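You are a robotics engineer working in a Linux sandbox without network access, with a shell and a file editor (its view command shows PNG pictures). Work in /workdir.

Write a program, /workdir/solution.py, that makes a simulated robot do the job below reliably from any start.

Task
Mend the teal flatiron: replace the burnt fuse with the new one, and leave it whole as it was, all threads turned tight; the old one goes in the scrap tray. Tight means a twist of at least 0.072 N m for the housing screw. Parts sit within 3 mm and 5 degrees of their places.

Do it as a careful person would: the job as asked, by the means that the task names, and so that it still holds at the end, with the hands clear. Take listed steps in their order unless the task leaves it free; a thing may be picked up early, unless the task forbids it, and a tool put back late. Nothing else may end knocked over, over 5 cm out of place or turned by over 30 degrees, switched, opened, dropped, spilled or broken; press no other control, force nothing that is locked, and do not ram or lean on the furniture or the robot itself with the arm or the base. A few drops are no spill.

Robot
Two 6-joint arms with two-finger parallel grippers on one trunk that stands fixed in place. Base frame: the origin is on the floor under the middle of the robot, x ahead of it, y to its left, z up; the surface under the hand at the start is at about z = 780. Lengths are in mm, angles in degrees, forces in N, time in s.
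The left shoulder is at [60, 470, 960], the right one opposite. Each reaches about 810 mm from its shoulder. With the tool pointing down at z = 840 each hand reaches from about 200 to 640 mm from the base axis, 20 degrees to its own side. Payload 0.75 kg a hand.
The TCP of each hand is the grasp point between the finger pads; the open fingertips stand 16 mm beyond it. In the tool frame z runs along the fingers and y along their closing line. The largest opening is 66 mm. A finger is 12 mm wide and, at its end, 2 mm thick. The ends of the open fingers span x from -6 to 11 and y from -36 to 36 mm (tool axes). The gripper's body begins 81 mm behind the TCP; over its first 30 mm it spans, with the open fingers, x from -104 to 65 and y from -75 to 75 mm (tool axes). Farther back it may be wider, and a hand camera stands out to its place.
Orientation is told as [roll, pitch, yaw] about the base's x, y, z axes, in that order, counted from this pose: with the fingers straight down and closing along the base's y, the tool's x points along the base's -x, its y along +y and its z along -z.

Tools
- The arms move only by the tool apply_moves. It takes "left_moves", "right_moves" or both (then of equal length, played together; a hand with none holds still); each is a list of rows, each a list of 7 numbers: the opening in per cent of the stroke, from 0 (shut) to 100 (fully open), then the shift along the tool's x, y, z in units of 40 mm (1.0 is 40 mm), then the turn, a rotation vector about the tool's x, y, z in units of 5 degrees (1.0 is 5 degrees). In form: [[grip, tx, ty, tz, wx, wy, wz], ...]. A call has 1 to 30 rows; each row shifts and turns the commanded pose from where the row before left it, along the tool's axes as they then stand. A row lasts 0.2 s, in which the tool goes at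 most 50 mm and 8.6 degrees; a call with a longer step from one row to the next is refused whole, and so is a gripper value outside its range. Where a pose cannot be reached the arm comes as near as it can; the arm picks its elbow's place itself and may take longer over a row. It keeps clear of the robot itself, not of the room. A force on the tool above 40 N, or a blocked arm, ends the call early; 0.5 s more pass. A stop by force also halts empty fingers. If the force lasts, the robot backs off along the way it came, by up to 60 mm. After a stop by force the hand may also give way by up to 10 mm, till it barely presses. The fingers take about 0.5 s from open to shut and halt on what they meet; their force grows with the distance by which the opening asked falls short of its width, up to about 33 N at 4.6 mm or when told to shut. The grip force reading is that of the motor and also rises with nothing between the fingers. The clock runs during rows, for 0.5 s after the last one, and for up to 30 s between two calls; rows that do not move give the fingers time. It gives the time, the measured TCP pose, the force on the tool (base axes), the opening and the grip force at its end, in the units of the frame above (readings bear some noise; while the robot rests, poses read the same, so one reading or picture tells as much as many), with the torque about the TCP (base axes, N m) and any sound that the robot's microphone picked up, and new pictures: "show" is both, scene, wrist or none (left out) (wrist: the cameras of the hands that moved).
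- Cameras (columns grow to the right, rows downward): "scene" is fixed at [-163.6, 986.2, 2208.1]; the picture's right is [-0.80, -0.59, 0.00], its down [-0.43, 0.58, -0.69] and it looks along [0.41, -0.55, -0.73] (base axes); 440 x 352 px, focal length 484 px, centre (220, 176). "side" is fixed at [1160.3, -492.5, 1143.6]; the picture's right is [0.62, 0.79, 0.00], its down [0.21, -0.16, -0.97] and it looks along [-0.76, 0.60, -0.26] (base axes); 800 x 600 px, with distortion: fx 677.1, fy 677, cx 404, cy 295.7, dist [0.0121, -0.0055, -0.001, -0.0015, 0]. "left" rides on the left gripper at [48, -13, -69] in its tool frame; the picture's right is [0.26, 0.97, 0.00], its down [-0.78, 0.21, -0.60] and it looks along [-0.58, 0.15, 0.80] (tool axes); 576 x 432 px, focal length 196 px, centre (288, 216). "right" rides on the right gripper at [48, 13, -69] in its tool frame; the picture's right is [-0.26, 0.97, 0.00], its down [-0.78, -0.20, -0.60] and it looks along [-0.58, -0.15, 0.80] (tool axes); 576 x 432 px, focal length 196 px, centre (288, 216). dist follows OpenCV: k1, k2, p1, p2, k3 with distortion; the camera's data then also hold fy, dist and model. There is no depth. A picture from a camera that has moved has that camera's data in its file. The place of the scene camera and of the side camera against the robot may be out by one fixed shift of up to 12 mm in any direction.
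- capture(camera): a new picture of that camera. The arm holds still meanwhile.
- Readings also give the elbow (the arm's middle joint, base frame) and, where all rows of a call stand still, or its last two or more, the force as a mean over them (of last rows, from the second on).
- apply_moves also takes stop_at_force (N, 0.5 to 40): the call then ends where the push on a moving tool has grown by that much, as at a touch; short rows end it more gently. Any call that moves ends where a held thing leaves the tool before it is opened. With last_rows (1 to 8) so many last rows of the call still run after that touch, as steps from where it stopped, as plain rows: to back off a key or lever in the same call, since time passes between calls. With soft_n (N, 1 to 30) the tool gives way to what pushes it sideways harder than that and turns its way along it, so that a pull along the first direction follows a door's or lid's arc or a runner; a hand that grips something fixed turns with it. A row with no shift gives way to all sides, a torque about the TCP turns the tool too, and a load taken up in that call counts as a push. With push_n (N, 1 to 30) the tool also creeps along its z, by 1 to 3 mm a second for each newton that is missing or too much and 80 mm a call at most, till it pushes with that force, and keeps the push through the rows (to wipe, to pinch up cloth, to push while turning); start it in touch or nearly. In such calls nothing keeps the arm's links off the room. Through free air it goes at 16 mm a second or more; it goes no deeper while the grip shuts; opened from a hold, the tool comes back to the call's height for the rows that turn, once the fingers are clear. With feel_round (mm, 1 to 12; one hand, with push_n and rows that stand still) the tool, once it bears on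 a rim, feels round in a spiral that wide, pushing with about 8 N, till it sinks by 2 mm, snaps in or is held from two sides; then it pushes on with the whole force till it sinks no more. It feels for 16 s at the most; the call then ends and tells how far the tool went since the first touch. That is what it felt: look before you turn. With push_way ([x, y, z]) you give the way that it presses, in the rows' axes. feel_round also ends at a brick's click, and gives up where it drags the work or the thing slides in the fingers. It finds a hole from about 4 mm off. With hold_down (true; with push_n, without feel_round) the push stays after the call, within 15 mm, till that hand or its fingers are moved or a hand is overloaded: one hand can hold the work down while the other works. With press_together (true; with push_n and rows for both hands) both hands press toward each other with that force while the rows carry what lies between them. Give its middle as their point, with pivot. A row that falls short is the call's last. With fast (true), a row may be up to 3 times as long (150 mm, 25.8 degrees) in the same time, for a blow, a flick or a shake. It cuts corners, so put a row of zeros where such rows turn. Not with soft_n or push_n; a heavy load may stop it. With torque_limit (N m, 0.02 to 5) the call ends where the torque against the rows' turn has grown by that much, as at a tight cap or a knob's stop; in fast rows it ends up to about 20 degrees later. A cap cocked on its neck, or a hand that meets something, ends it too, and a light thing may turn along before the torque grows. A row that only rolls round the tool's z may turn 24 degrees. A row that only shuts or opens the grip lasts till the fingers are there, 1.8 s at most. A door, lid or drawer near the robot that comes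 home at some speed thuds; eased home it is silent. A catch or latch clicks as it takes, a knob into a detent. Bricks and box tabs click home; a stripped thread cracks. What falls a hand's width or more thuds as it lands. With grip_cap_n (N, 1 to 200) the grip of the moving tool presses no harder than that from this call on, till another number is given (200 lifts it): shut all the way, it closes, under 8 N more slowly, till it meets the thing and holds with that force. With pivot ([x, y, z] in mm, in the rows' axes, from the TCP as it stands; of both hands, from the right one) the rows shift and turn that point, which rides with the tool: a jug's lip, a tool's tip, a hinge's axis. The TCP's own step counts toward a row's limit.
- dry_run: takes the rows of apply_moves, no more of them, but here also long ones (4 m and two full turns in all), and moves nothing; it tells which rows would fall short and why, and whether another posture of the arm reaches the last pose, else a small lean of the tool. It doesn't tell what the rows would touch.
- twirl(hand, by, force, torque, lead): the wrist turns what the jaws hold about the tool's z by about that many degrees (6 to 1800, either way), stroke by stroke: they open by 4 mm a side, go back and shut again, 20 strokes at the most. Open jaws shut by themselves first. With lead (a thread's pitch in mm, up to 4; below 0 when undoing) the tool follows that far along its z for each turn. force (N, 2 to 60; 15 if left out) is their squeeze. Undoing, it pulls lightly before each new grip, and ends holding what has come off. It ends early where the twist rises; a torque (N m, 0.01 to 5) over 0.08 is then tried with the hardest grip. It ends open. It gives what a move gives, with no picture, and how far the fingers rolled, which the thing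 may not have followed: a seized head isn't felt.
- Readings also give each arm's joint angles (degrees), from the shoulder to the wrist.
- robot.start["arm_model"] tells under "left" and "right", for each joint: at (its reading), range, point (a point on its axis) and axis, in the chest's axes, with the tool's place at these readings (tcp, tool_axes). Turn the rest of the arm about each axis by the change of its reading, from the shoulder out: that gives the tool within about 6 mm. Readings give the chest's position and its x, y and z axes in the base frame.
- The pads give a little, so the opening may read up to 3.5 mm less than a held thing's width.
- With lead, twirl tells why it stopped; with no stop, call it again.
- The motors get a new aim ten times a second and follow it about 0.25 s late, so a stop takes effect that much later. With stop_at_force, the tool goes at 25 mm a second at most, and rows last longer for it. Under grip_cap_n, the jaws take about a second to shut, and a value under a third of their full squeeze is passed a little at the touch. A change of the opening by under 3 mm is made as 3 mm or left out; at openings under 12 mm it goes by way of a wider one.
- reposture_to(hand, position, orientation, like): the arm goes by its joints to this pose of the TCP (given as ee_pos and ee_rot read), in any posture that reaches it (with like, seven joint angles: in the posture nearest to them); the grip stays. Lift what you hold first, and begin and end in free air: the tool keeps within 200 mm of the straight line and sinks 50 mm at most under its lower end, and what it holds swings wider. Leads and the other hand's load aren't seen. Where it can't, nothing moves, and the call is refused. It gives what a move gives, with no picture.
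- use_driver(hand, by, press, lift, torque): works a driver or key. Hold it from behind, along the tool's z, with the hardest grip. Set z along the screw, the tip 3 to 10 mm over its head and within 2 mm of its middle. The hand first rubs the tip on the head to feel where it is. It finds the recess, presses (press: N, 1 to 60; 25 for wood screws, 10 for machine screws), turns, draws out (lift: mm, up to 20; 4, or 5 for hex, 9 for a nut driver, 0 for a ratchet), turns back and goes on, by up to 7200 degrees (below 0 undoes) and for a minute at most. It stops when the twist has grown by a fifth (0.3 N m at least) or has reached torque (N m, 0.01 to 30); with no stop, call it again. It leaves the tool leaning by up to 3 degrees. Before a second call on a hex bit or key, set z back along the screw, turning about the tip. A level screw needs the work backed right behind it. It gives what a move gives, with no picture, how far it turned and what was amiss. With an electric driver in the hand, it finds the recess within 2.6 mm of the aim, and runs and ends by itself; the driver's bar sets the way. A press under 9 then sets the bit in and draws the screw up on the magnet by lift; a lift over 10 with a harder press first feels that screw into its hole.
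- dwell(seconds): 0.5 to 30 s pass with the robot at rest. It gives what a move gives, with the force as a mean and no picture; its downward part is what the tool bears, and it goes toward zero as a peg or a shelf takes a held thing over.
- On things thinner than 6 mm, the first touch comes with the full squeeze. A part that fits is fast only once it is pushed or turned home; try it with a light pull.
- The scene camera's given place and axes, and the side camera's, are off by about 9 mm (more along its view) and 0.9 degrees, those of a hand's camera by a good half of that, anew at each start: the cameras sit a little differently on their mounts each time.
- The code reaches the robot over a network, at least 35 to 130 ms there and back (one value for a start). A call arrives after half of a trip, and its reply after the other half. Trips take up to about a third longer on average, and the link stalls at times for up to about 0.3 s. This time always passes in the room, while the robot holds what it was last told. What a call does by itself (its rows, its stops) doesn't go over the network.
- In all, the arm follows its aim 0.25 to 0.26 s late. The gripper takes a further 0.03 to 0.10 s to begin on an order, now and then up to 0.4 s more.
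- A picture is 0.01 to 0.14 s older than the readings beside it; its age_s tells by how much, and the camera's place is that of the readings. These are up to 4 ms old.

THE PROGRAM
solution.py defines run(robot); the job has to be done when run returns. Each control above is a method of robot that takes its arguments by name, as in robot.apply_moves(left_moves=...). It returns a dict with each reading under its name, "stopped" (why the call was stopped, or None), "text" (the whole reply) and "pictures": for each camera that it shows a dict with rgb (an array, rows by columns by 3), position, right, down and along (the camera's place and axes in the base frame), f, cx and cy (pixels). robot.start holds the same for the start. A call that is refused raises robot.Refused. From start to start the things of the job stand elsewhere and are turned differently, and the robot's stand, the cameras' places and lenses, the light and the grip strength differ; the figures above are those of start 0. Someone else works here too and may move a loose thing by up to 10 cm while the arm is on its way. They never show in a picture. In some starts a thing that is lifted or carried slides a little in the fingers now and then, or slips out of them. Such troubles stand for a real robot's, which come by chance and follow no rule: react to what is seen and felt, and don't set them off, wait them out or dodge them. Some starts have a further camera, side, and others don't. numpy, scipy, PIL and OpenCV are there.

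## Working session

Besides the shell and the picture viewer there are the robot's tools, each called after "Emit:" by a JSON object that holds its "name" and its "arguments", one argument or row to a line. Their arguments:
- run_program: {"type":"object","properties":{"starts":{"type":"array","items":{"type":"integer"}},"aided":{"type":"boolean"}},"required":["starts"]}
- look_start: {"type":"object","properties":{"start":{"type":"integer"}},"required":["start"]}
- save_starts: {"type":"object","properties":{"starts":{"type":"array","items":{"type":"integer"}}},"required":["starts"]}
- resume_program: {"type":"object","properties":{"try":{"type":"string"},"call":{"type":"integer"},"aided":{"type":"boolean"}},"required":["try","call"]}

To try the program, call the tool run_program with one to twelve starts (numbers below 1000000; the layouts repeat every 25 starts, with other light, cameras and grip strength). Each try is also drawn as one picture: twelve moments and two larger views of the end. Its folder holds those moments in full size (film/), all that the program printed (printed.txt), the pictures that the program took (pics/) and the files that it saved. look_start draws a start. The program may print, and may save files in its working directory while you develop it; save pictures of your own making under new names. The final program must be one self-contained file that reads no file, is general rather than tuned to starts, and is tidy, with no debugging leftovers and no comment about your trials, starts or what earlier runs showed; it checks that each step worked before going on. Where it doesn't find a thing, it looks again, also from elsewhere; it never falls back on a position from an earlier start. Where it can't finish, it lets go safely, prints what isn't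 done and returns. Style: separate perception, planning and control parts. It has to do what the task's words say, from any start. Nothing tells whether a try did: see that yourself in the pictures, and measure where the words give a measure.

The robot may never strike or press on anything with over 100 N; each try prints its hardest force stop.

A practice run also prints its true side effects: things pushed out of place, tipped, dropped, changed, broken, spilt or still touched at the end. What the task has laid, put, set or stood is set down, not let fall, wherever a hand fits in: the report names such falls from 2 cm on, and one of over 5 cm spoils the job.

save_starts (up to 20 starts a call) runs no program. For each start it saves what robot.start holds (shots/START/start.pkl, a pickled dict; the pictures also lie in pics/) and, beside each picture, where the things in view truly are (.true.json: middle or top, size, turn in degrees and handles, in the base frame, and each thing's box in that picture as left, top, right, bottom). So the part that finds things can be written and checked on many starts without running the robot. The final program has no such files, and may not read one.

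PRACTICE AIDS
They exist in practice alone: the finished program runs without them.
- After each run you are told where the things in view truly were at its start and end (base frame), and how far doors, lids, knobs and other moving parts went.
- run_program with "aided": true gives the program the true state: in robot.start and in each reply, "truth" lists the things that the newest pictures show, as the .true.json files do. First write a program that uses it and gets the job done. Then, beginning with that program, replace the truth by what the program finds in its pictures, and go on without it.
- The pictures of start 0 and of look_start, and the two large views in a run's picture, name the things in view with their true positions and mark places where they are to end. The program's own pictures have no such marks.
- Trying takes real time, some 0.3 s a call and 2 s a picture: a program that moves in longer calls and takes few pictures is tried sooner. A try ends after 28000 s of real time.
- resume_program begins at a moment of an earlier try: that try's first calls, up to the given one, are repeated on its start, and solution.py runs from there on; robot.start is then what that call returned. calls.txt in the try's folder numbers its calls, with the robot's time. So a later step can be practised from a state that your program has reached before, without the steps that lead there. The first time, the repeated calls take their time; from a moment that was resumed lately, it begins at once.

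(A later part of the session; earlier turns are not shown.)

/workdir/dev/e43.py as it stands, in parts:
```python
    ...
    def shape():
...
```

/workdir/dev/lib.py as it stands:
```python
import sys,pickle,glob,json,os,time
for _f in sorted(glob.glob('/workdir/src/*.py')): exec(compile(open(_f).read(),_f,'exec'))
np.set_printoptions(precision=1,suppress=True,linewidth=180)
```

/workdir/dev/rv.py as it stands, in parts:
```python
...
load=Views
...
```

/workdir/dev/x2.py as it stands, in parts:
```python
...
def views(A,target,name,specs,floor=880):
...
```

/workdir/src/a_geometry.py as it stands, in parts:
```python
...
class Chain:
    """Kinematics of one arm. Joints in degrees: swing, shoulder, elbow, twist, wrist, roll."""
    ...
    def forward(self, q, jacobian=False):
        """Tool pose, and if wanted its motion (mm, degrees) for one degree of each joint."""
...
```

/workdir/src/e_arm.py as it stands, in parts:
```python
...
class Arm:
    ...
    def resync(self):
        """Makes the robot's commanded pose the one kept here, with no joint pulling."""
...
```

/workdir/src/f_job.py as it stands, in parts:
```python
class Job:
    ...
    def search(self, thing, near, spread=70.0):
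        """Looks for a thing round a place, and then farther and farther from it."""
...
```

```bash
cd /workdir
cat > dev/sysid.py <<'E'
exec(open('/workdir/dev/rv.py').read())
R=[]
for d in sorted(glob.glob('/workdir/runs/055_start*')):
    model=pickle.load(open(d+'/views.pkl','rb'))[0]; ch={s:Chain(model[s],np.array([0,0,960.])) for s in model}
    M=pickle.load(open(d+'/moves.pkl','rb'))
    for m in M: R.append((d[-2:],ch[m[1]])+tuple(m))
print(len(R))
# force ~ J^-T K (c-q) + gravity
A=[];b=[];meta=[]
for run,ch,call,side,q0,c0,n,q,c,F,aim in R:
    dq=c-q
    if np.abs(dq).max()>5 or not dq.any() or q[2]<45: continue
    J=ch.forward(q,True)[1].copy(); J[:3]*=1e-3; J[3:]=np.radians(J[3:]); J=J/np.radians(1)
    Ji=np.linalg.inv(J.T)[:3]; g=J[2,1:5]; 
    fore=ch.forward(q)[:3,2]
    A.append(np.c_[Ji*dq, Ji[:,1:5]*g, Ji[:,1:5]]); b.append(-F); meta.append(run)
A=np.array(A);b=np.array(b);meta=np.array(meta)
np.set_printoptions(precision=2,suppress=True,linewidth=200)
for run in ['all']+sorted(set(meta)):
    k=np.ones(len(A),bool) if run=='all' else meta==run
    a,y=A[k].reshape(-1,A.shape[2]),b[k].ravel(); w=np.ones(len(y))
    for _ in range(8): x=np.linalg.lstsq(a*w[:,None],y*w,rcond=None)[0]; r=a@x-y; w=1/np.sqrt(1+(r/.8)**2)
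    print(run,k.sum(),'K',x[:6],'g',x[6:],'res',np.median(abs(r)).round(2),np.percentile(abs(r),90).round(2))
E
python3 dev/sysid.py
```

```text
2600
all 2155 K [ 1.52  0.58  0.44 -0.91 -0.96  0.01] g [-3.1  -3.44  4.13 -0.65 -1.04 -1.09  0.   -0.38] res 1.28 4.11
50 217 K [ 0.78  0.43  0.14 -0.21 -0.21 -0.02] g [-1.56 -2.38 14.26  1.81 -1.77 -1.8  -0.05 -1.12] res 1.6 4.89
51 46 K [ 0.23  0.61  0.95  2.14 -0.17 -0.4 ] g [-6.52 -1.71 -5.35  1.38 -2.15 -0.08 -0.43  0.07] res 0.83 6.26
52 319 K [ 2.07  0.72  0.93 -1.87 -0.34 -0.26] g [-4.03 -3.75 15.68 -0.23 -1.16 -1.13  0.17 -0.29] res 0.92 3.09
53 122 K [ 0.87  0.61  0.87 -1.45 -1.14 -0.36] g [-2.69 -1.82 13.32  0.94 -0.65 -0.37  0.57 -0.2 ] res 0.99 2.83
54 279 K [ 2.11  0.72  0.72 -0.77 -1.06 -0.33] g [-5.77 -3.69  9.54  0.2  -1.87 -1.04  0.11 -0.32] res 1.2 3.18
55 48 K [ 0.28  0.48  0.81 -0.95 -0.8   0.29] g [-1.47 -7.32 -8.77 -0.94 -0.06 -1.94 -0.07 -0.17] res 1.07 5.69
58 34 K [ 0.16  0.6   0.5  -0.59  0.14  0.12] g [-3.13 -6.78 -8.51 -5.18 -0.41 -1.78 -0.21  0.29] res 0.41 2.23
60 173 K [ 1.26  0.37  0.   -0.57  0.13  0.01] g [-11.86   5.34  -0.87   7.3   -5.64   1.49  -0.09  -0.21] res 1.09 4.37
62 340 K [ 1.26  0.69  0.67 -1.1  -0.54 -0.04] g [-2.13 -1.86  0.2   0.57 -0.28 -0.25 -0.29 -0.14] res 1.01 3.67
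66 319 K [ 1.17  0.61  0.65 -4.44 -0.67 -0.54] g [-4.23 -2.45 10.77 -0.4  -0.99 -0.34 -0.4   0.04] res 1.04 3.29
67 199 K [ 1.41  0.65  0.8   0.41 -0.33 -0.43] g [-2.42 -0.79  1.55  0.41 -0.33  0.29  0.12  0.12] res 0.79 2.37
72 59 K [ 0.54  0.63  0.5   1.06 -0.46 -0.42] g [-2.21 -4.05 13.26  1.5  -0.95 -1.66 -0.1  -0.28] res 0.84 2.9
```

```bash
cd /workdir; cat > dev/sysid.py <<'E'
exec(open('/workdir/dev/rv.py').read())
np.set_printoptions(precision=2,suppress=True,linewidth=200)
R=[]
for d in sorted(glob.glob('/workdir/runs/%s'%sys.argv[1])):
    model=pickle.load(open(d+'/views.pkl','rb'))[0]; ch={s:Chain(model[s],np.array([0,0,960.])) for s in model}
    for m in pickle.load(open(d+'/moves.pkl','rb')): R.append((d[-2:],ch[m[1]])+tuple(m))
# leads after long free moves, by direction of the joint
for j in range(6):
    o=[]
    for sg in(1,-1):
        X=[(c[j]-q[j],np.hypot(*(ch.forward(q)[:2,3]-ch.shoulder[:2])),run+side) for run,ch,call,side,q0,c0,n,q,c,F,aim in R if aim is not None and abs(F[2])<3 and sg*(q[j]-q0[j])>.2 and np.abs(c-q).max()<5]
        v=np.array([x[0] for x in X]); r=np.array([x[1] for x in X]); g=np.array([x[2] for x in X])
        p=np.polyfit(r-500,v,1); res=v-np.polyval(p,r-500); within=np.concatenate([res[g==k]-np.median(res[g==k]) for k in set(g)])
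        o.append('dir %+d n%d lead500 %.2f slope/100 %.2f iqr %s within %s'%(sg,len(v),p[1],p[0]*100,np.percentile(res,[10,90]),np.percentile(within,[10,90])))
    print(j,' | '.join(o))
print('nudges: residual (got-want) by size of want')
for j in range(6):
    X=np.array([(aim[j]-q0[j],q[j]-q0[j]) for run,ch,call,side,q0,c0,n,q,c,F,aim in R if aim is not None and abs(F[2])<3 and np.abs(c-q).max()<5 and c[j]!=c0[j]])
    print(j,' '.join('[%.1f,%.1f) n%d %s'%(a,b,k.sum(),np.percentile(X[k,1]-X[k,0],[10,50,90])) for a,b in((-9,-.5),(-.5,-.15),(-.15,0),(0,.15),(.15,.5),(.5,9)) for k in [(X[:,0]>=a)&(X[:,0]<b)] if k.sum()>4))
print('unmoved commands: drift', [np.percentile([q[j]-q0[j] for run,ch,call,side,q0,c0,n,q,c,F,aim in R if aim is not None and abs(F[2])<3 and c[j]==c0[j]],[5,50,95]) for j in range(6)])
E
python3 dev/sysid.py '055_start*'; cat runs/055_start*/log.txt | grep '<travel' | python3 -c "
import sys,re,numpy as np
E=np.array([[float(x) for x in re.search(r'e\[(.*?)\]',l).group(1).split()] for l in sys.stdin]); print(len(E)); print(np.percentile(E,[2,10,50,90,98],axis=0).round(1))"
```

```text
0 dir +1 n28 lead500 0.18 slope/100 0.01 iqr [-0.22  0.21] within [-0.11  0.07] | dir -1 n24 lead500 -0.45 slope/100 0.43 iqr [-1.4   0.65] within [-0.24  0.13]
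1 dir +1 n339 lead500 -0.06 slope/100 0.08 iqr [-0.49  1.15] within [-0.32  0.26] | dir -1 n117 lead500 -2.62 slope/100 -0.19 iqr [-0.34  0.28] within [-0.27  0.24]
2 dir +1 n103 lead500 -0.15 slope/100 -0.37 iqr [-0.59  0.65] within [-0.76  0.52] | dir -1 n111 lead500 -1.77 slope/100 0.16 iqr [-2.37  1.52] within [-0.88  0.67]
3 dir +1 n96 lead500 0.09 slope/100 0.11 iqr [-0.28  0.29] within [-0.21  0.22] | dir -1 n67 lead500 -0.13 slope/100 0.16 iqr [-0.39  0.44] within [-0.3   0.22]
4 dir +1 n243 lead500 1.37 slope/100 -0.06 iqr [-1.5  2.3] within [-0.37  0.56] | dir -1 n323 lead500 0.01 slope/100 0.20 iqr [-0.53  0.3 ] within [-0.34  0.35]
5 dir +1 n165 lead500 -0.50 slope/100 -0.02 iqr [-1.77  0.82] within [-0.27  0.32] | dir -1 n164 lead500 -1.09 slope/100 -0.22 iqr [-1.56  1.33] within [-0.3   0.29]
nudges: residual (got-want) by size of want
0 [-9.0,-0.5) n13 [-0.73  0.94  1.25] [-0.5,-0.1) n45 [-0.02  0.09  0.19] [-0.1,0.0) n173 [-0.08  0.02  0.11] [0.0,0.1) n247 [-0.12 -0.04  0.08] [0.1,0.5) n61 [-0.18 -0.06  0.07]
1 [-9.0,-0.5) n53 [-0.06  0.39  0.88] [-0.5,-0.1) n167 [-0.07  0.23  0.65] [-0.1,0.0) n115 [-0.21  0.13  0.49] [0.0,0.1) n114 [-0.1   0.13  0.44] [0.1,0.5) n210 [-0.29 -0.06  0.34] [0.5,9.0) n82 [-1.33 -0.45  0.11]
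2 [-9.0,-0.5) n39 [-0.08  0.7   1.63] [0.5,9.0) n41 [-1.53 -0.47  0.56]
3 [-9.0,-0.5) n25 [-0.26  0.45  1.11] [-0.5,-0.1) n17 [-0.29  0.1   0.43] [-0.1,0.0) n10 [-0.18  0.01  0.13] [0.0,0.1) n18 [-0.34 -0.07  0.14] [0.1,0.5) n82 [-0.31 -0.15  0.09] [0.5,9.0) n17 [-0.72 -0.32 -0.13]
4 [-9.0,-0.5) n205 [-0.05  0.66  1.36] [-0.5,-0.1) n165 [-0.36  0.18  0.71] [-0.1,0.0) n46 [-0.49 -0.04  0.47] [0.0,0.1) n60 [-0.75 -0.13  0.57] [0.1,0.5) n86 [-0.87 -0.22  0.28] [0.5,9.0) n137 [-1.6  -0.61  0.1 ]
5 [-9.0,-0.5) n65 [-0.05  0.4   1.02] [-0.5,-0.1) n121 [-0.25  0.12  0.33] [-0.1,0.0) n67 [-0.26  0.06  0.19] [0.0,0.1) n88 [-0.17  0.02  0.43] [0.1,0.5) n157 [-0.27 -0.07  0.46] [0.5,9.0) n22 [-0.71 -0.3   4.09]
unmoved commands: drift [array([-0.12, -0.  ,  0.08]), array([-0.26, -0.02,  0.32]), array([-0.37, -0.01,  0.3 ]), array([-0.26,  0.01,  0.22]), array([-0.39, -0.01,  0.38]), array([-0.31, -0.  ,  0.28])]
428
[[ -2.8  -3.3 -10.9  -0.6  -0.7  -2.2]
 [ -1.6  -1.5  -3.4  -0.4  -0.3  -0.2]
 [ -0.3  -0.2  -0.9   0.    0.1   0. ]
 [  1.2   1.1   1.4   0.3   0.4   0.3]
 [  2.2   2.    3.3   1.    0.6   0.4]]
```

```bash
cd /workdir && wc -l src/* && ls dev | head -100
```

```text
  126 src/a_geometry.py
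   43 src/b_calib.py
  186 src/c_shapes.py
  407 src/c_vision.py
  371 src/d_plan.py
  187 src/e_arm.py
  558 src/f_job.py
 1878 total
an2.py
an3.py
an4.py
an5.py
an6.py
an7.py
an8.py
b_cand.py
build.sh
cal5.py
e1.py
e10.py
e11.py
e12.py
e13.py
e14.py
e15.py
e16.py
e17.py
e18.py
e19.py
e2.py
e20.py
e21.py
e22.py
e23.py
e24.py
e25.py
e26.py
e27.py
e28.py
e29.py
e3.py
e30.py
e31.py
e32.py
e33.py
e34.py
e35.py
e36.py
e37.py
e38.py
e39.py
e4.py
e40.py
e41.py
e42.py
e43.py
e5.py
e6.py
e7.py
e8.py
e9.py
fitcal.py
fitdims.py
fitted.py
kin.py
last.sh
lg.sh
lib.py
mk.sh
mk2.sh
mock.py
mockx.sh
mont.py
old_control.py
plans.py
rect.py
rv.py
sfm.py
sl.sh
sysid.py
t1.py
t2.py
t3.py
t4.py
tmp.py
trace.py
turns.py
vis.py
vt.py
x2.py
xlib.py
```

```bash
cd /workdir && cat src/a_geometry.py src/b_calib.py src/c_shapes.py
```

```text
import itertools
from collections import namedtuple

import cv2
import numpy as np
from scipy import ndimage
from scipy.interpolate import CubicSpline
from scipy.spatial import ConvexHull
from scipy.spatial.transform import Rotation

UP = np.array([0.0, 0.0, 1.0])
TOOL_DOWN = np.diag([-1.0, 1.0, -1.0])


def unit(v):
    return v / (np.linalg.norm(v, axis=-1, keepdims=True) + 1e-12)


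def turn(vector):
    """Rotation matrix of a rotation vector given in degrees."""
    return cv2.Rodrigues(np.radians(np.asarray(vector, float)))[0]


def turn_of(matrix):
    """Rotation vector, in degrees, of a rotation matrix."""
    return Rotation.from_matrix(matrix[:3, :3]).as_rotvec(degrees=True)


def frame(position=(0, 0, 0), rotation=None):
    pose = np.eye(4)
    pose[:3, 3] = position
    if rotation is not None:
        pose[:3, :3] = rotation
    return pose


def inverse(pose):
    return frame(-pose[:3, :3].T @ pose[:3, 3], pose[:3, :3].T)


def apply(pose, points):
    return np.asarray(points, float) @ pose[:3, :3].T + pose[:3, 3]


def shifted(pose, shift):
    return frame(shift) @ pose


def raised(pose, height):
    return shifted(pose, (0, 0, height))


def blend(a, b, share):
    """The pose that lies the given share of the way from a to b."""
    return frame(a[:3, 3] + share * (b[:3, 3] - a[:3, 3]),
                 a[:3, :3] @ turn(share * turn_of(a[:3, :3].T @ b[:3, :3])))


def offset(a, b):
    """Shift (mm) and turn (degrees) that lead from pose a to pose b, in base axes."""
    return np.r_[b[:3, 3] - a[:3, 3], turn_of(b[:3, :3] @ a[:3, :3].T)]


def heading(pose):
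    return float(np.degrees(np.arctan2(pose[1, 0], pose[0, 0])))


def wrap(angle, period=360.0):
    return (angle + period / 2) % period - period / 2


def pose_of_reading(position, roll_pitch_yaw):
    return frame(position, Rotation.from_euler("xyz", roll_pitch_yaw, degrees=True).as_matrix() @ TOOL_DOWN)


class Chain:
    """Kinematics of one arm. Joints in degrees: swing, shoulder, elbow, twist, wrist, roll."""

    USED = [0, 1, 3, 4, 5, 6]
    FLANGE = np.array([[0.0, 0.0, 1.0], [0.0, 1.0, 0.0], [-1.0, 0.0, 0.0]])

    def __init__(self, model, chest):
        points = np.array(model["point"]) + chest
        mirror = np.sign(model["axis"][0][2])
        self.signs = np.array([mirror, 1, 1, mirror, 1, mirror])
        self.shoulder = points[1]
        self.upper = np.linalg.norm(points[3] - points[1])
        self.fore = np.linalg.norm(points[5] - points[3])
        self.hand = np.linalg.norm(np.array(model["tcp"]) + chest - points[5])
        self.crank = 90 - model["at"][1] - np.degrees(np.arcsin((points[3] - points[1])[2] / self.upper))
        limits = np.sort(np.array(model["range"])[self.USED] * self.signs[:, None], axis=1)
        self.low, self.high = limits[:, 0], limits[:, 1]

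    def joints_of(self, angles):
        return np.array(angles)[self.USED] * self.signs

    def forward(self, q, jacobian=False):
        """Tool pose, and if wanted its motion (mm, degrees) for one degree of each joint."""
        swing = turn([0, 0, q[0]])
        elbow = self.shoulder + swing @ turn([0, q[1] + self.crank, 0])[:, 2] * self.upper
        fore = swing @ turn([0, q[1] + q[2] - 90, 0])
        wrist = elbow + fore[:, 0] * self.fore
        hand = fore @ turn([q[3], 0, 0]) @ turn([0, q[4], 0])
        pose = frame(wrist + hand[:, 0] * self.hand, hand @ turn([q[5], 0, 0]) @ self.FLANGE)
        if not jacobian:
            return pose
        axes = np.array([UP, swing[:, 1], swing[:, 1], fore[:, 0], hand[:, 1], hand[:, 0]])
        arms = pose[:3, 3] - np.array([self.shoulder, self.shoulder, elbow, wrist, wrist, wrist])
        return pose, np.vstack([np.radians(np.cross(axes, arms)).T, axes.T])

    def stretch(self, pose):
        """Distance of the wrist from the shoulder when the tool has this pose."""
        return np.linalg.norm(pose[:3, 3] - pose[:3, 2] * self.hand - self.shoulder)

    def solve(self, pose):
        """Elbow-up joints for a pose; the arm is fully stretched if the pose is too far."""
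        wrist = pose[:3, 3] - pose[:3, 2] * self.hand - self.shoulder
        span = np.linalg.norm(wrist)
        bend = np.arccos(np.clip((span ** 2 - self.upper ** 2 - self.fore ** 2) / (2 * self.upper * self.fore), -1, 1))
        rise = np.arcsin(wrist[2] / span) + np.arctan2(self.fore * np.sin(bend), self.upper + self.fore * np.cos(bend))
        q = np.array([np.degrees(np.arctan2(wrist[1], wrist[0])), 90 - np.degrees(rise) - self.crank,
                      np.degrees(bend) + self.crank, 0, 0, 0])
        rest = (turn([0, 0, q[0]]) @ turn([0, q[1] + q[2] - 90, 0])).T @ pose[:3, :3] @ self.FLANGE.T
        q[3:] = np.degrees([np.arctan2(rest[1, 0], -rest[2, 0]), np.arccos(np.clip(rest[0, 0], -1, 1)),
                            np.arctan2(rest[0, 1], rest[0, 2])])
        return q


class Calibration:
    """Maps an arm's joint readings to the true poses of its tool and camera.

    Values: joint offsets (6), sag of four joints under gravity (4), shift (3) and tilt (2) of the
    arm's foot, shift (3) and turn (3) of the camera on its mount.
    """

    SPREAD = np.array([2.0] * 3 + [2.5] * 3 + [0.4] * 4 + [7.0] * 3 + [0.7] * 2 + [4.0] * 3 + [0.4] * 3)

    def __init__(self, chain, mount):
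        self.chain = chain
        self.mount = mount
        self.values = np.zeros(len(self.SPREAD))

    def _errors(self, q, values):
        errors = values[:6].copy()
        errors[1:5] += values[6:10] * self.chain.forward(q, True)[1][2, 1:5] / np.radians(500.0)
        return errors

    def _foot(self, values):
        pivot = self.chain.shoulder
        return frame(pivot + values[10:13], turn([values[13], values[14], 0])) @ frame(-pivot)

    def camera_in_tool(self, values=None):
        values = self.values if values is None else values
        return frame(values[15:18], turn(values[18:21])) @ self.mount

    def tool(self, q, values=None):
        values = self.values if values is None else values
        return self._foot(values) @ self.chain.forward(q + self._errors(q, values))

    def camera(self, q, values=None):
        return self.tool(q, values) @ self.camera_in_tool(values)

    def stretch(self, pose):
        return self.chain.stretch(inverse(self._foot(self.values)) @ pose)

    def joints(self, pose):
        """The joint readings at which the tool truly has this pose."""
        true = self.chain.solve(inverse(self._foot(self.values)) @ pose)
        return true - self._errors(true - self.values[:6], self.values)


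class Solid:
    """A convex piece of a thing. A crisp one is measured by its outline, and by its creases if they show."""

    def __init__(self, colour, *corners, crisp=True, creases=True):
        self.colour, self.crisp, self.creases = colour, crisp, creases
        self.corners = np.vstack(corners)
        self.middle = (self.corners.min(0) + self.corners.max(0)) / 2
        self.radius = np.linalg.norm(self.corners - self.middle, axis=1).max()
        self.hull = ConvexHull(self.corners)
        self.planes = np.unique(self.hull.equations.round(5), axis=0)

    def edges(self, spacing):
        """Points along the edges, the edges' directions there and the planes of the two faces that meet."""
        hull = self.hull
        face, slot = np.nonzero(hull.neighbors > np.arange(len(hull.neighbors))[:, None])
        sides = hull.equations[np.c_[face, hull.neighbors[face, slot]]]
        first, second = (self.corners[hull.simplices[face, (slot + k) % 3]] for k in (1, 2))
        lengths = np.linalg.norm(second - first, axis=1)
        bent = np.sum(sides[:, 0, :3] * sides[:, 1, :3], axis=1) < 0.99999
        counts = np.maximum(lengths / spacing, 1).astype(int) * (bent & (lengths > 0.6))
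        edge = np.repeat(np.arange(len(face)), counts)
        share = (np.arange(len(edge)) - (np.cumsum(counts) - counts)[edge] + 0.5) / counts[edge]
        return first[edge] + (second - first)[edge] * share[:, None], unit(second - first)[edge], sides[edge]


class Shape:
    """A rigid part made of solids, with points along its edges to measure it by and to keep clear of."""

    def __init__(self, *solids):
        self.solids = solids
        self.corners = np.vstack([solid.corners for solid in solids])
        edges = [solid.edges(2.5) for solid in solids]
        points, self.tangents, self.sides = (np.vstack(each) for each in zip(*edges))
        counts = [len(each[0]) for each in edges]
        self.points, self.crisp = points, np.repeat([solid.crisp for solid in solids], counts)
        self.sharp = (np.repeat([solid.creases for solid in solids], counts)
                      & (np.sum(self.sides[:, 0, :3] * self.sides[:, 1, :3], axis=1) < 0.45))
        self.low, self.high = self.corners.min(0), self.corners.max(0)
        self.skin = points[np.unique(points // 6, axis=0, return_index=True)[1]]


PAINT = 0.1


def box(xs, ys, zs):
    ys = ys if np.ndim(ys) else (-ys, ys)
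    return np.array(list(itertools.product(xs, ys, zs)), float)


def rod(x, y, radius, zs):
    angles = np.linspace(0, 2 * np.pi, 16, endpoint=False)
    return np.vstack([np.c_[x + radius * np.cos(angles), y + radius * np.sin(angles), np.full(16, z)] for z in zs])


def mark(x, y, radius, z):
    return rod(x, y, radius, (z, z + PAINT))


def layer(xs, widths, zs, between=(0, 1), inner=None):
    """Corners of a boat-shaped layer, from its half widths at even steps along x."""
    shares = np.linspace(*between, 15 if between == (0, 1) else 6)
    x = xs[0] + shares * (xs[1] - xs[0])
    y = CubicSpline(np.linspace(0, 1, len(widths)), widths)(shares)
    other = -y if inner is None else np.full(len(y), inner)
    return np.vstack([np.c_[x, side, np.full(len(x), z)] for z in zs for side in (y, other)])


def rounded(xs, half_width, radius, zs):
    return np.vstack([rod(x, y, radius, zs) for x in (xs[0] + radius, xs[1] - radius)
                      for y in (radius - half_width, half_width - radius)])


def mirrored(corners):
    return corners * (1, -1, 1)


WOOD, TEAL, WHITE, RED = (165, 153, 125), (50, 135, 135), (215, 208, 198), (185, 65, 62)
BLACK, BLUE, STEEL, BRASS = (60, 62, 72), (165, 190, 195), (150, 148, 143), (150, 120, 45)
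DARK, SOOT, PINK, BROWN = (36, 36, 36), (55, 45, 38), (185, 105, 90), (150, 115, 80)

# All parts of the iron are given where they sit in it: x toward its nose, z up from the job board.
SCREWS = {"rear": -107.9, "nose": 81}
NEEDLE_X, FUSE_X = 54.1, -70.8
FLOOR, POST_TOP, SKIRT_TOP, BOX_TOP, TANK_TOP, DECK = 12.9, 58.2, 29.8, 43.9, 55.0, 62.0

BOARD = Shape(Solid(WOOD, box((-403.1, 377.2), (-219.9, 100.0), (-11.4, 0))))


def holder_walls(inner=(6.3, 18.3), outer=(8.5, 20.3), top=15.0):
    for side in (1, -1):
        yield box((FUSE_X + side * inner[0], FUSE_X + side * outer[0]), outer[1], (FLOOR, top))
        yield box((FUSE_X - outer[0], FUSE_X + outer[0]), (side * inner[1], side * outer[1]), (FLOOR, top))


def fuse_piece(ys):
    half = 6.2
    return box((FUSE_X - half, FUSE_X + half), ys, (FLOOR, 23.9))


SOLEPLATE = Shape(
    Solid(STEEL, layer((-113.3, 111.5), (47.4, 51.7, 51.1, 44.3, 28.4, 3.5), (0, 6.8)), creases=False),
    Solid(STEEL, layer((-108.0, 98.0), (40.0, 45.0, 44.5, 39.0, 25.0, 2.0), (0, FLOOR)), crisp=False),
    Solid(PINK, box((6.9,), 35.6, (FLOOR, FLOOR + PAINT)), box((69.9,), 13.9, (FLOOR, FLOOR + PAINT))),
    Solid(BRASS, rod(NEEDLE_X, 0, 7.1, (FLOOR, 18.5))),
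    *(Solid(BRASS, rod(-95.9, side * 28.5, 4.9, (15, 18.1))) for side in (1, -1)),
    *(Solid(BRASS, wall, creases=False) for wall in holder_walls()),
    *(Solid(STEEL, rod(x, 0, 4.9, (FLOOR, POST_TOP)), creases=False) for x in SCREWS.values()),
    *(Solid(DARK, mark(x, 0, 2.8, POST_TOP)) for x in SCREWS.values()),
    Solid(DARK, box((-140.7, -123.6), 29.8, (7.0, 19.7)), creases=False),
    Solid(STEEL, box((-134.0, -131.9), 12.0, (19, 38.0))))

FUSE_END, FUSE_CAP = 18.1, 12.5
BURNT_FUSE = Shape(Solid(SOOT, fuse_piece(FUSE_END), creases=False))
NEW_FUSE = Shape(
    Solid(WHITE, fuse_piece(FUSE_CAP)),
    *(Solid(BRASS, fuse_piece((side * FUSE_CAP, side * FUSE_END)), creases=False) for side in (1, -1)))

SKIRT = Shape(
    Solid(BLACK, layer((-123.6, 124.9), (54.9, 60.2, 60.0, 51.9, 33.4, 3.6), (SKIRT_TOP,)),
          layer((-123.4, 125.2), (55.0, 59.8, 59.9, 51.5, 32.5, 3.3), (6.2,))),
    Solid(BLACK, box((-42.8, 7.2), 14.0, (SKIRT_TOP,)), box((-43.5, 5.2), 12.1, (BOX_TOP,))),
    Solid(DARK, mark(-8.0, 0, 7.0, BOX_TOP)),
    Solid(DARK, box((-34.0, -26.0), 7.0, (BOX_TOP, BOX_TOP + PAINT))),
    Solid(DARK, mark(NEEDLE_X, 0, 4.4, SKIRT_TOP)))


def tank_layer(between, inner=None):
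    return layer((-95.6, 68.8), (47.2, 49.4, 49.1, 45.5, 37.3, 24.3), (SKIRT_TOP, TANK_TOP), between, inner)


TANK_OPENING, TANK_SLOT = (31.4 / 100, 62.9 / 100), 15.0
TANK = Shape(
    Solid(BLUE, tank_layer((0, TANK_OPENING[0]))),
    Solid(BLUE, tank_layer((TANK_OPENING[1], 1))),
    Solid(BLUE, tank_layer(TANK_OPENING, TANK_SLOT)),
    Solid(BLUE, mirrored(tank_layer(TANK_OPENING, TANK_SLOT))),
    Solid(RED, rod(NEEDLE_X, 0, 7.9, (TANK_TOP, TANK_TOP + 1))),
    Solid(BLACK, mark(NEEDLE_X, 0, 4, TANK_TOP + 1), crisp=False))

HOUSING = Shape(
    Solid(TEAL, layer((-122.5, 122.4), (53.2, 58.6, 58.4, 50.6, 32.7, 3.8), (29.5,)),
          layer((-119.5, 118.5), (49.8, 55.0, 54.6, 46.9, 29.3, 2.1), (59.3,)),
          layer((-115.4, 111.0), (44.3, 49.6, 51.7, 43.8, 24.9, 0.1), (DECK,))),
    Solid(TEAL, rounded((-91, 38), 42, 16, (61,)), rounded((-90, 36), 37, 18, (75,)), crisp=False),
    Solid(WHITE, rounded((-89, 34), 34, 20, (76,)), rounded((-88, 26), 16, 11, (113,)), crisp=False),
    Solid(TEAL, rounded((-88, 26), 16, 11, (113,)), rounded((-87, 24), 13, 10, (123,)), crisp=False),
    Solid(TEAL, rounded((-88.1, -40), 14.1, 6.8, (122.7,)), rod(10.2, 0, 14.4, (122.8,)),
          rounded((-87.7, -40), 14.6, 9.4, (125.9,)), rod(6.2, 0, 14.8, (126.0,)),
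          rounded((-85.7, -40), 13.8, 10.7, (130.0,)), rod(1.7, 0, 13.9, (130.6,)),
          rounded((-76.3, -40), 10.0, 7.4, (133.4,)), rod(0.1, 0, 9.9, (133.2,)), creases=False))

HANDLE = Shape(*HOUSING.solids[1:])

NEEDLE = Shape(Solid(RED, rod(NEEDLE_X, 0, 10.9, (61.4, 80.8)), rod(NEEDLE_X, 0, 9.1, (81.7,))))

LOOSE_NEEDLE = Shape(Solid(RED, rod(NEEDLE_X, 0, 3, (16, DECK)), crisp=False),
                     Solid(RED, rod(NEEDLE_X, 0, 12, (DECK, 88)), crisp=False))

HEEL_FACES = -140.4, -126.4
HEEL = Shape(
    Solid(WHITE, box(HEEL_FACES, 42.6, (18.8,)), box(HEEL_FACES, 44.8, (26.4,)), box(HEEL_FACES, 44.5, (42.9,)),
          box(HEEL_FACES, 35.4, (95.8,)), box(HEEL_FACES, 30.1, (102.3,)), box(HEEL_FACES, 22.9, (104.3,))),
    Solid(WHITE, box((-130, -93.3), 29.9, (62.4, 70.9))),
    Solid(DARK, mark(85.0, 0, 8.0, HEEL_FACES[0] - PAINT)[:, ::-1]))

HEADS = {end: Shape(Solid(STEEL, rod(x, 0, 3.9, (DECK, 65.2)), creases=False))
         for end, x in SCREWS.items()}

TRAY_FLOOR, TRAY_RIM = 4.0, rounded((-48.8, 48.8), 38.6, 6.1, (0, 20.6))
TRAY = Shape(Solid(RED, rounded((-48.8, 48.8), 38.6, 6.1, (0, TRAY_FLOOR)), creases=False),
             *(Solid(RED, TRAY_RIM[side * TRAY_RIM[:, axis] > inner], creases=False)
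               for side in (1, -1) for axis, inner in enumerate((44.7, 34.5))))

# The finger on the tool's +y side when the hand is shut.
FINGER_WAIST = box((-14.3, 15.9), (3.6, 17.7), (-20,))
FINGER = Shape(
    Solid(DARK, box((-1.5, 8.4), (0.2, 1.9), (16.7,)), FINGER_WAIST, creases=False),
    Solid(DARK, FINGER_WAIST, box((-14, 22), (1, 28), (-36,)), box((-18, 27), (1, 32), (-50, -66)), crisp=False))
PALM = Shape(Solid(DARK, box((-22, 30), 75, (-60, -81))), Solid(DARK, box((-104, 65), 75, (-76, -170))),
             Solid(DARK, box((-104, -60), 25, (-65, -81))))

# Room that the hands stay out of without looking: behind the board, and while travelling close over it.
BACKDROP = Shape(Solid(DARK, box((-500, 500), (-400, -245), (-12, 260))))
ODDS_AND_ENDS = Shape(Solid(DARK, box((-500, 500), (-400, 200), (-12, 24))))
```

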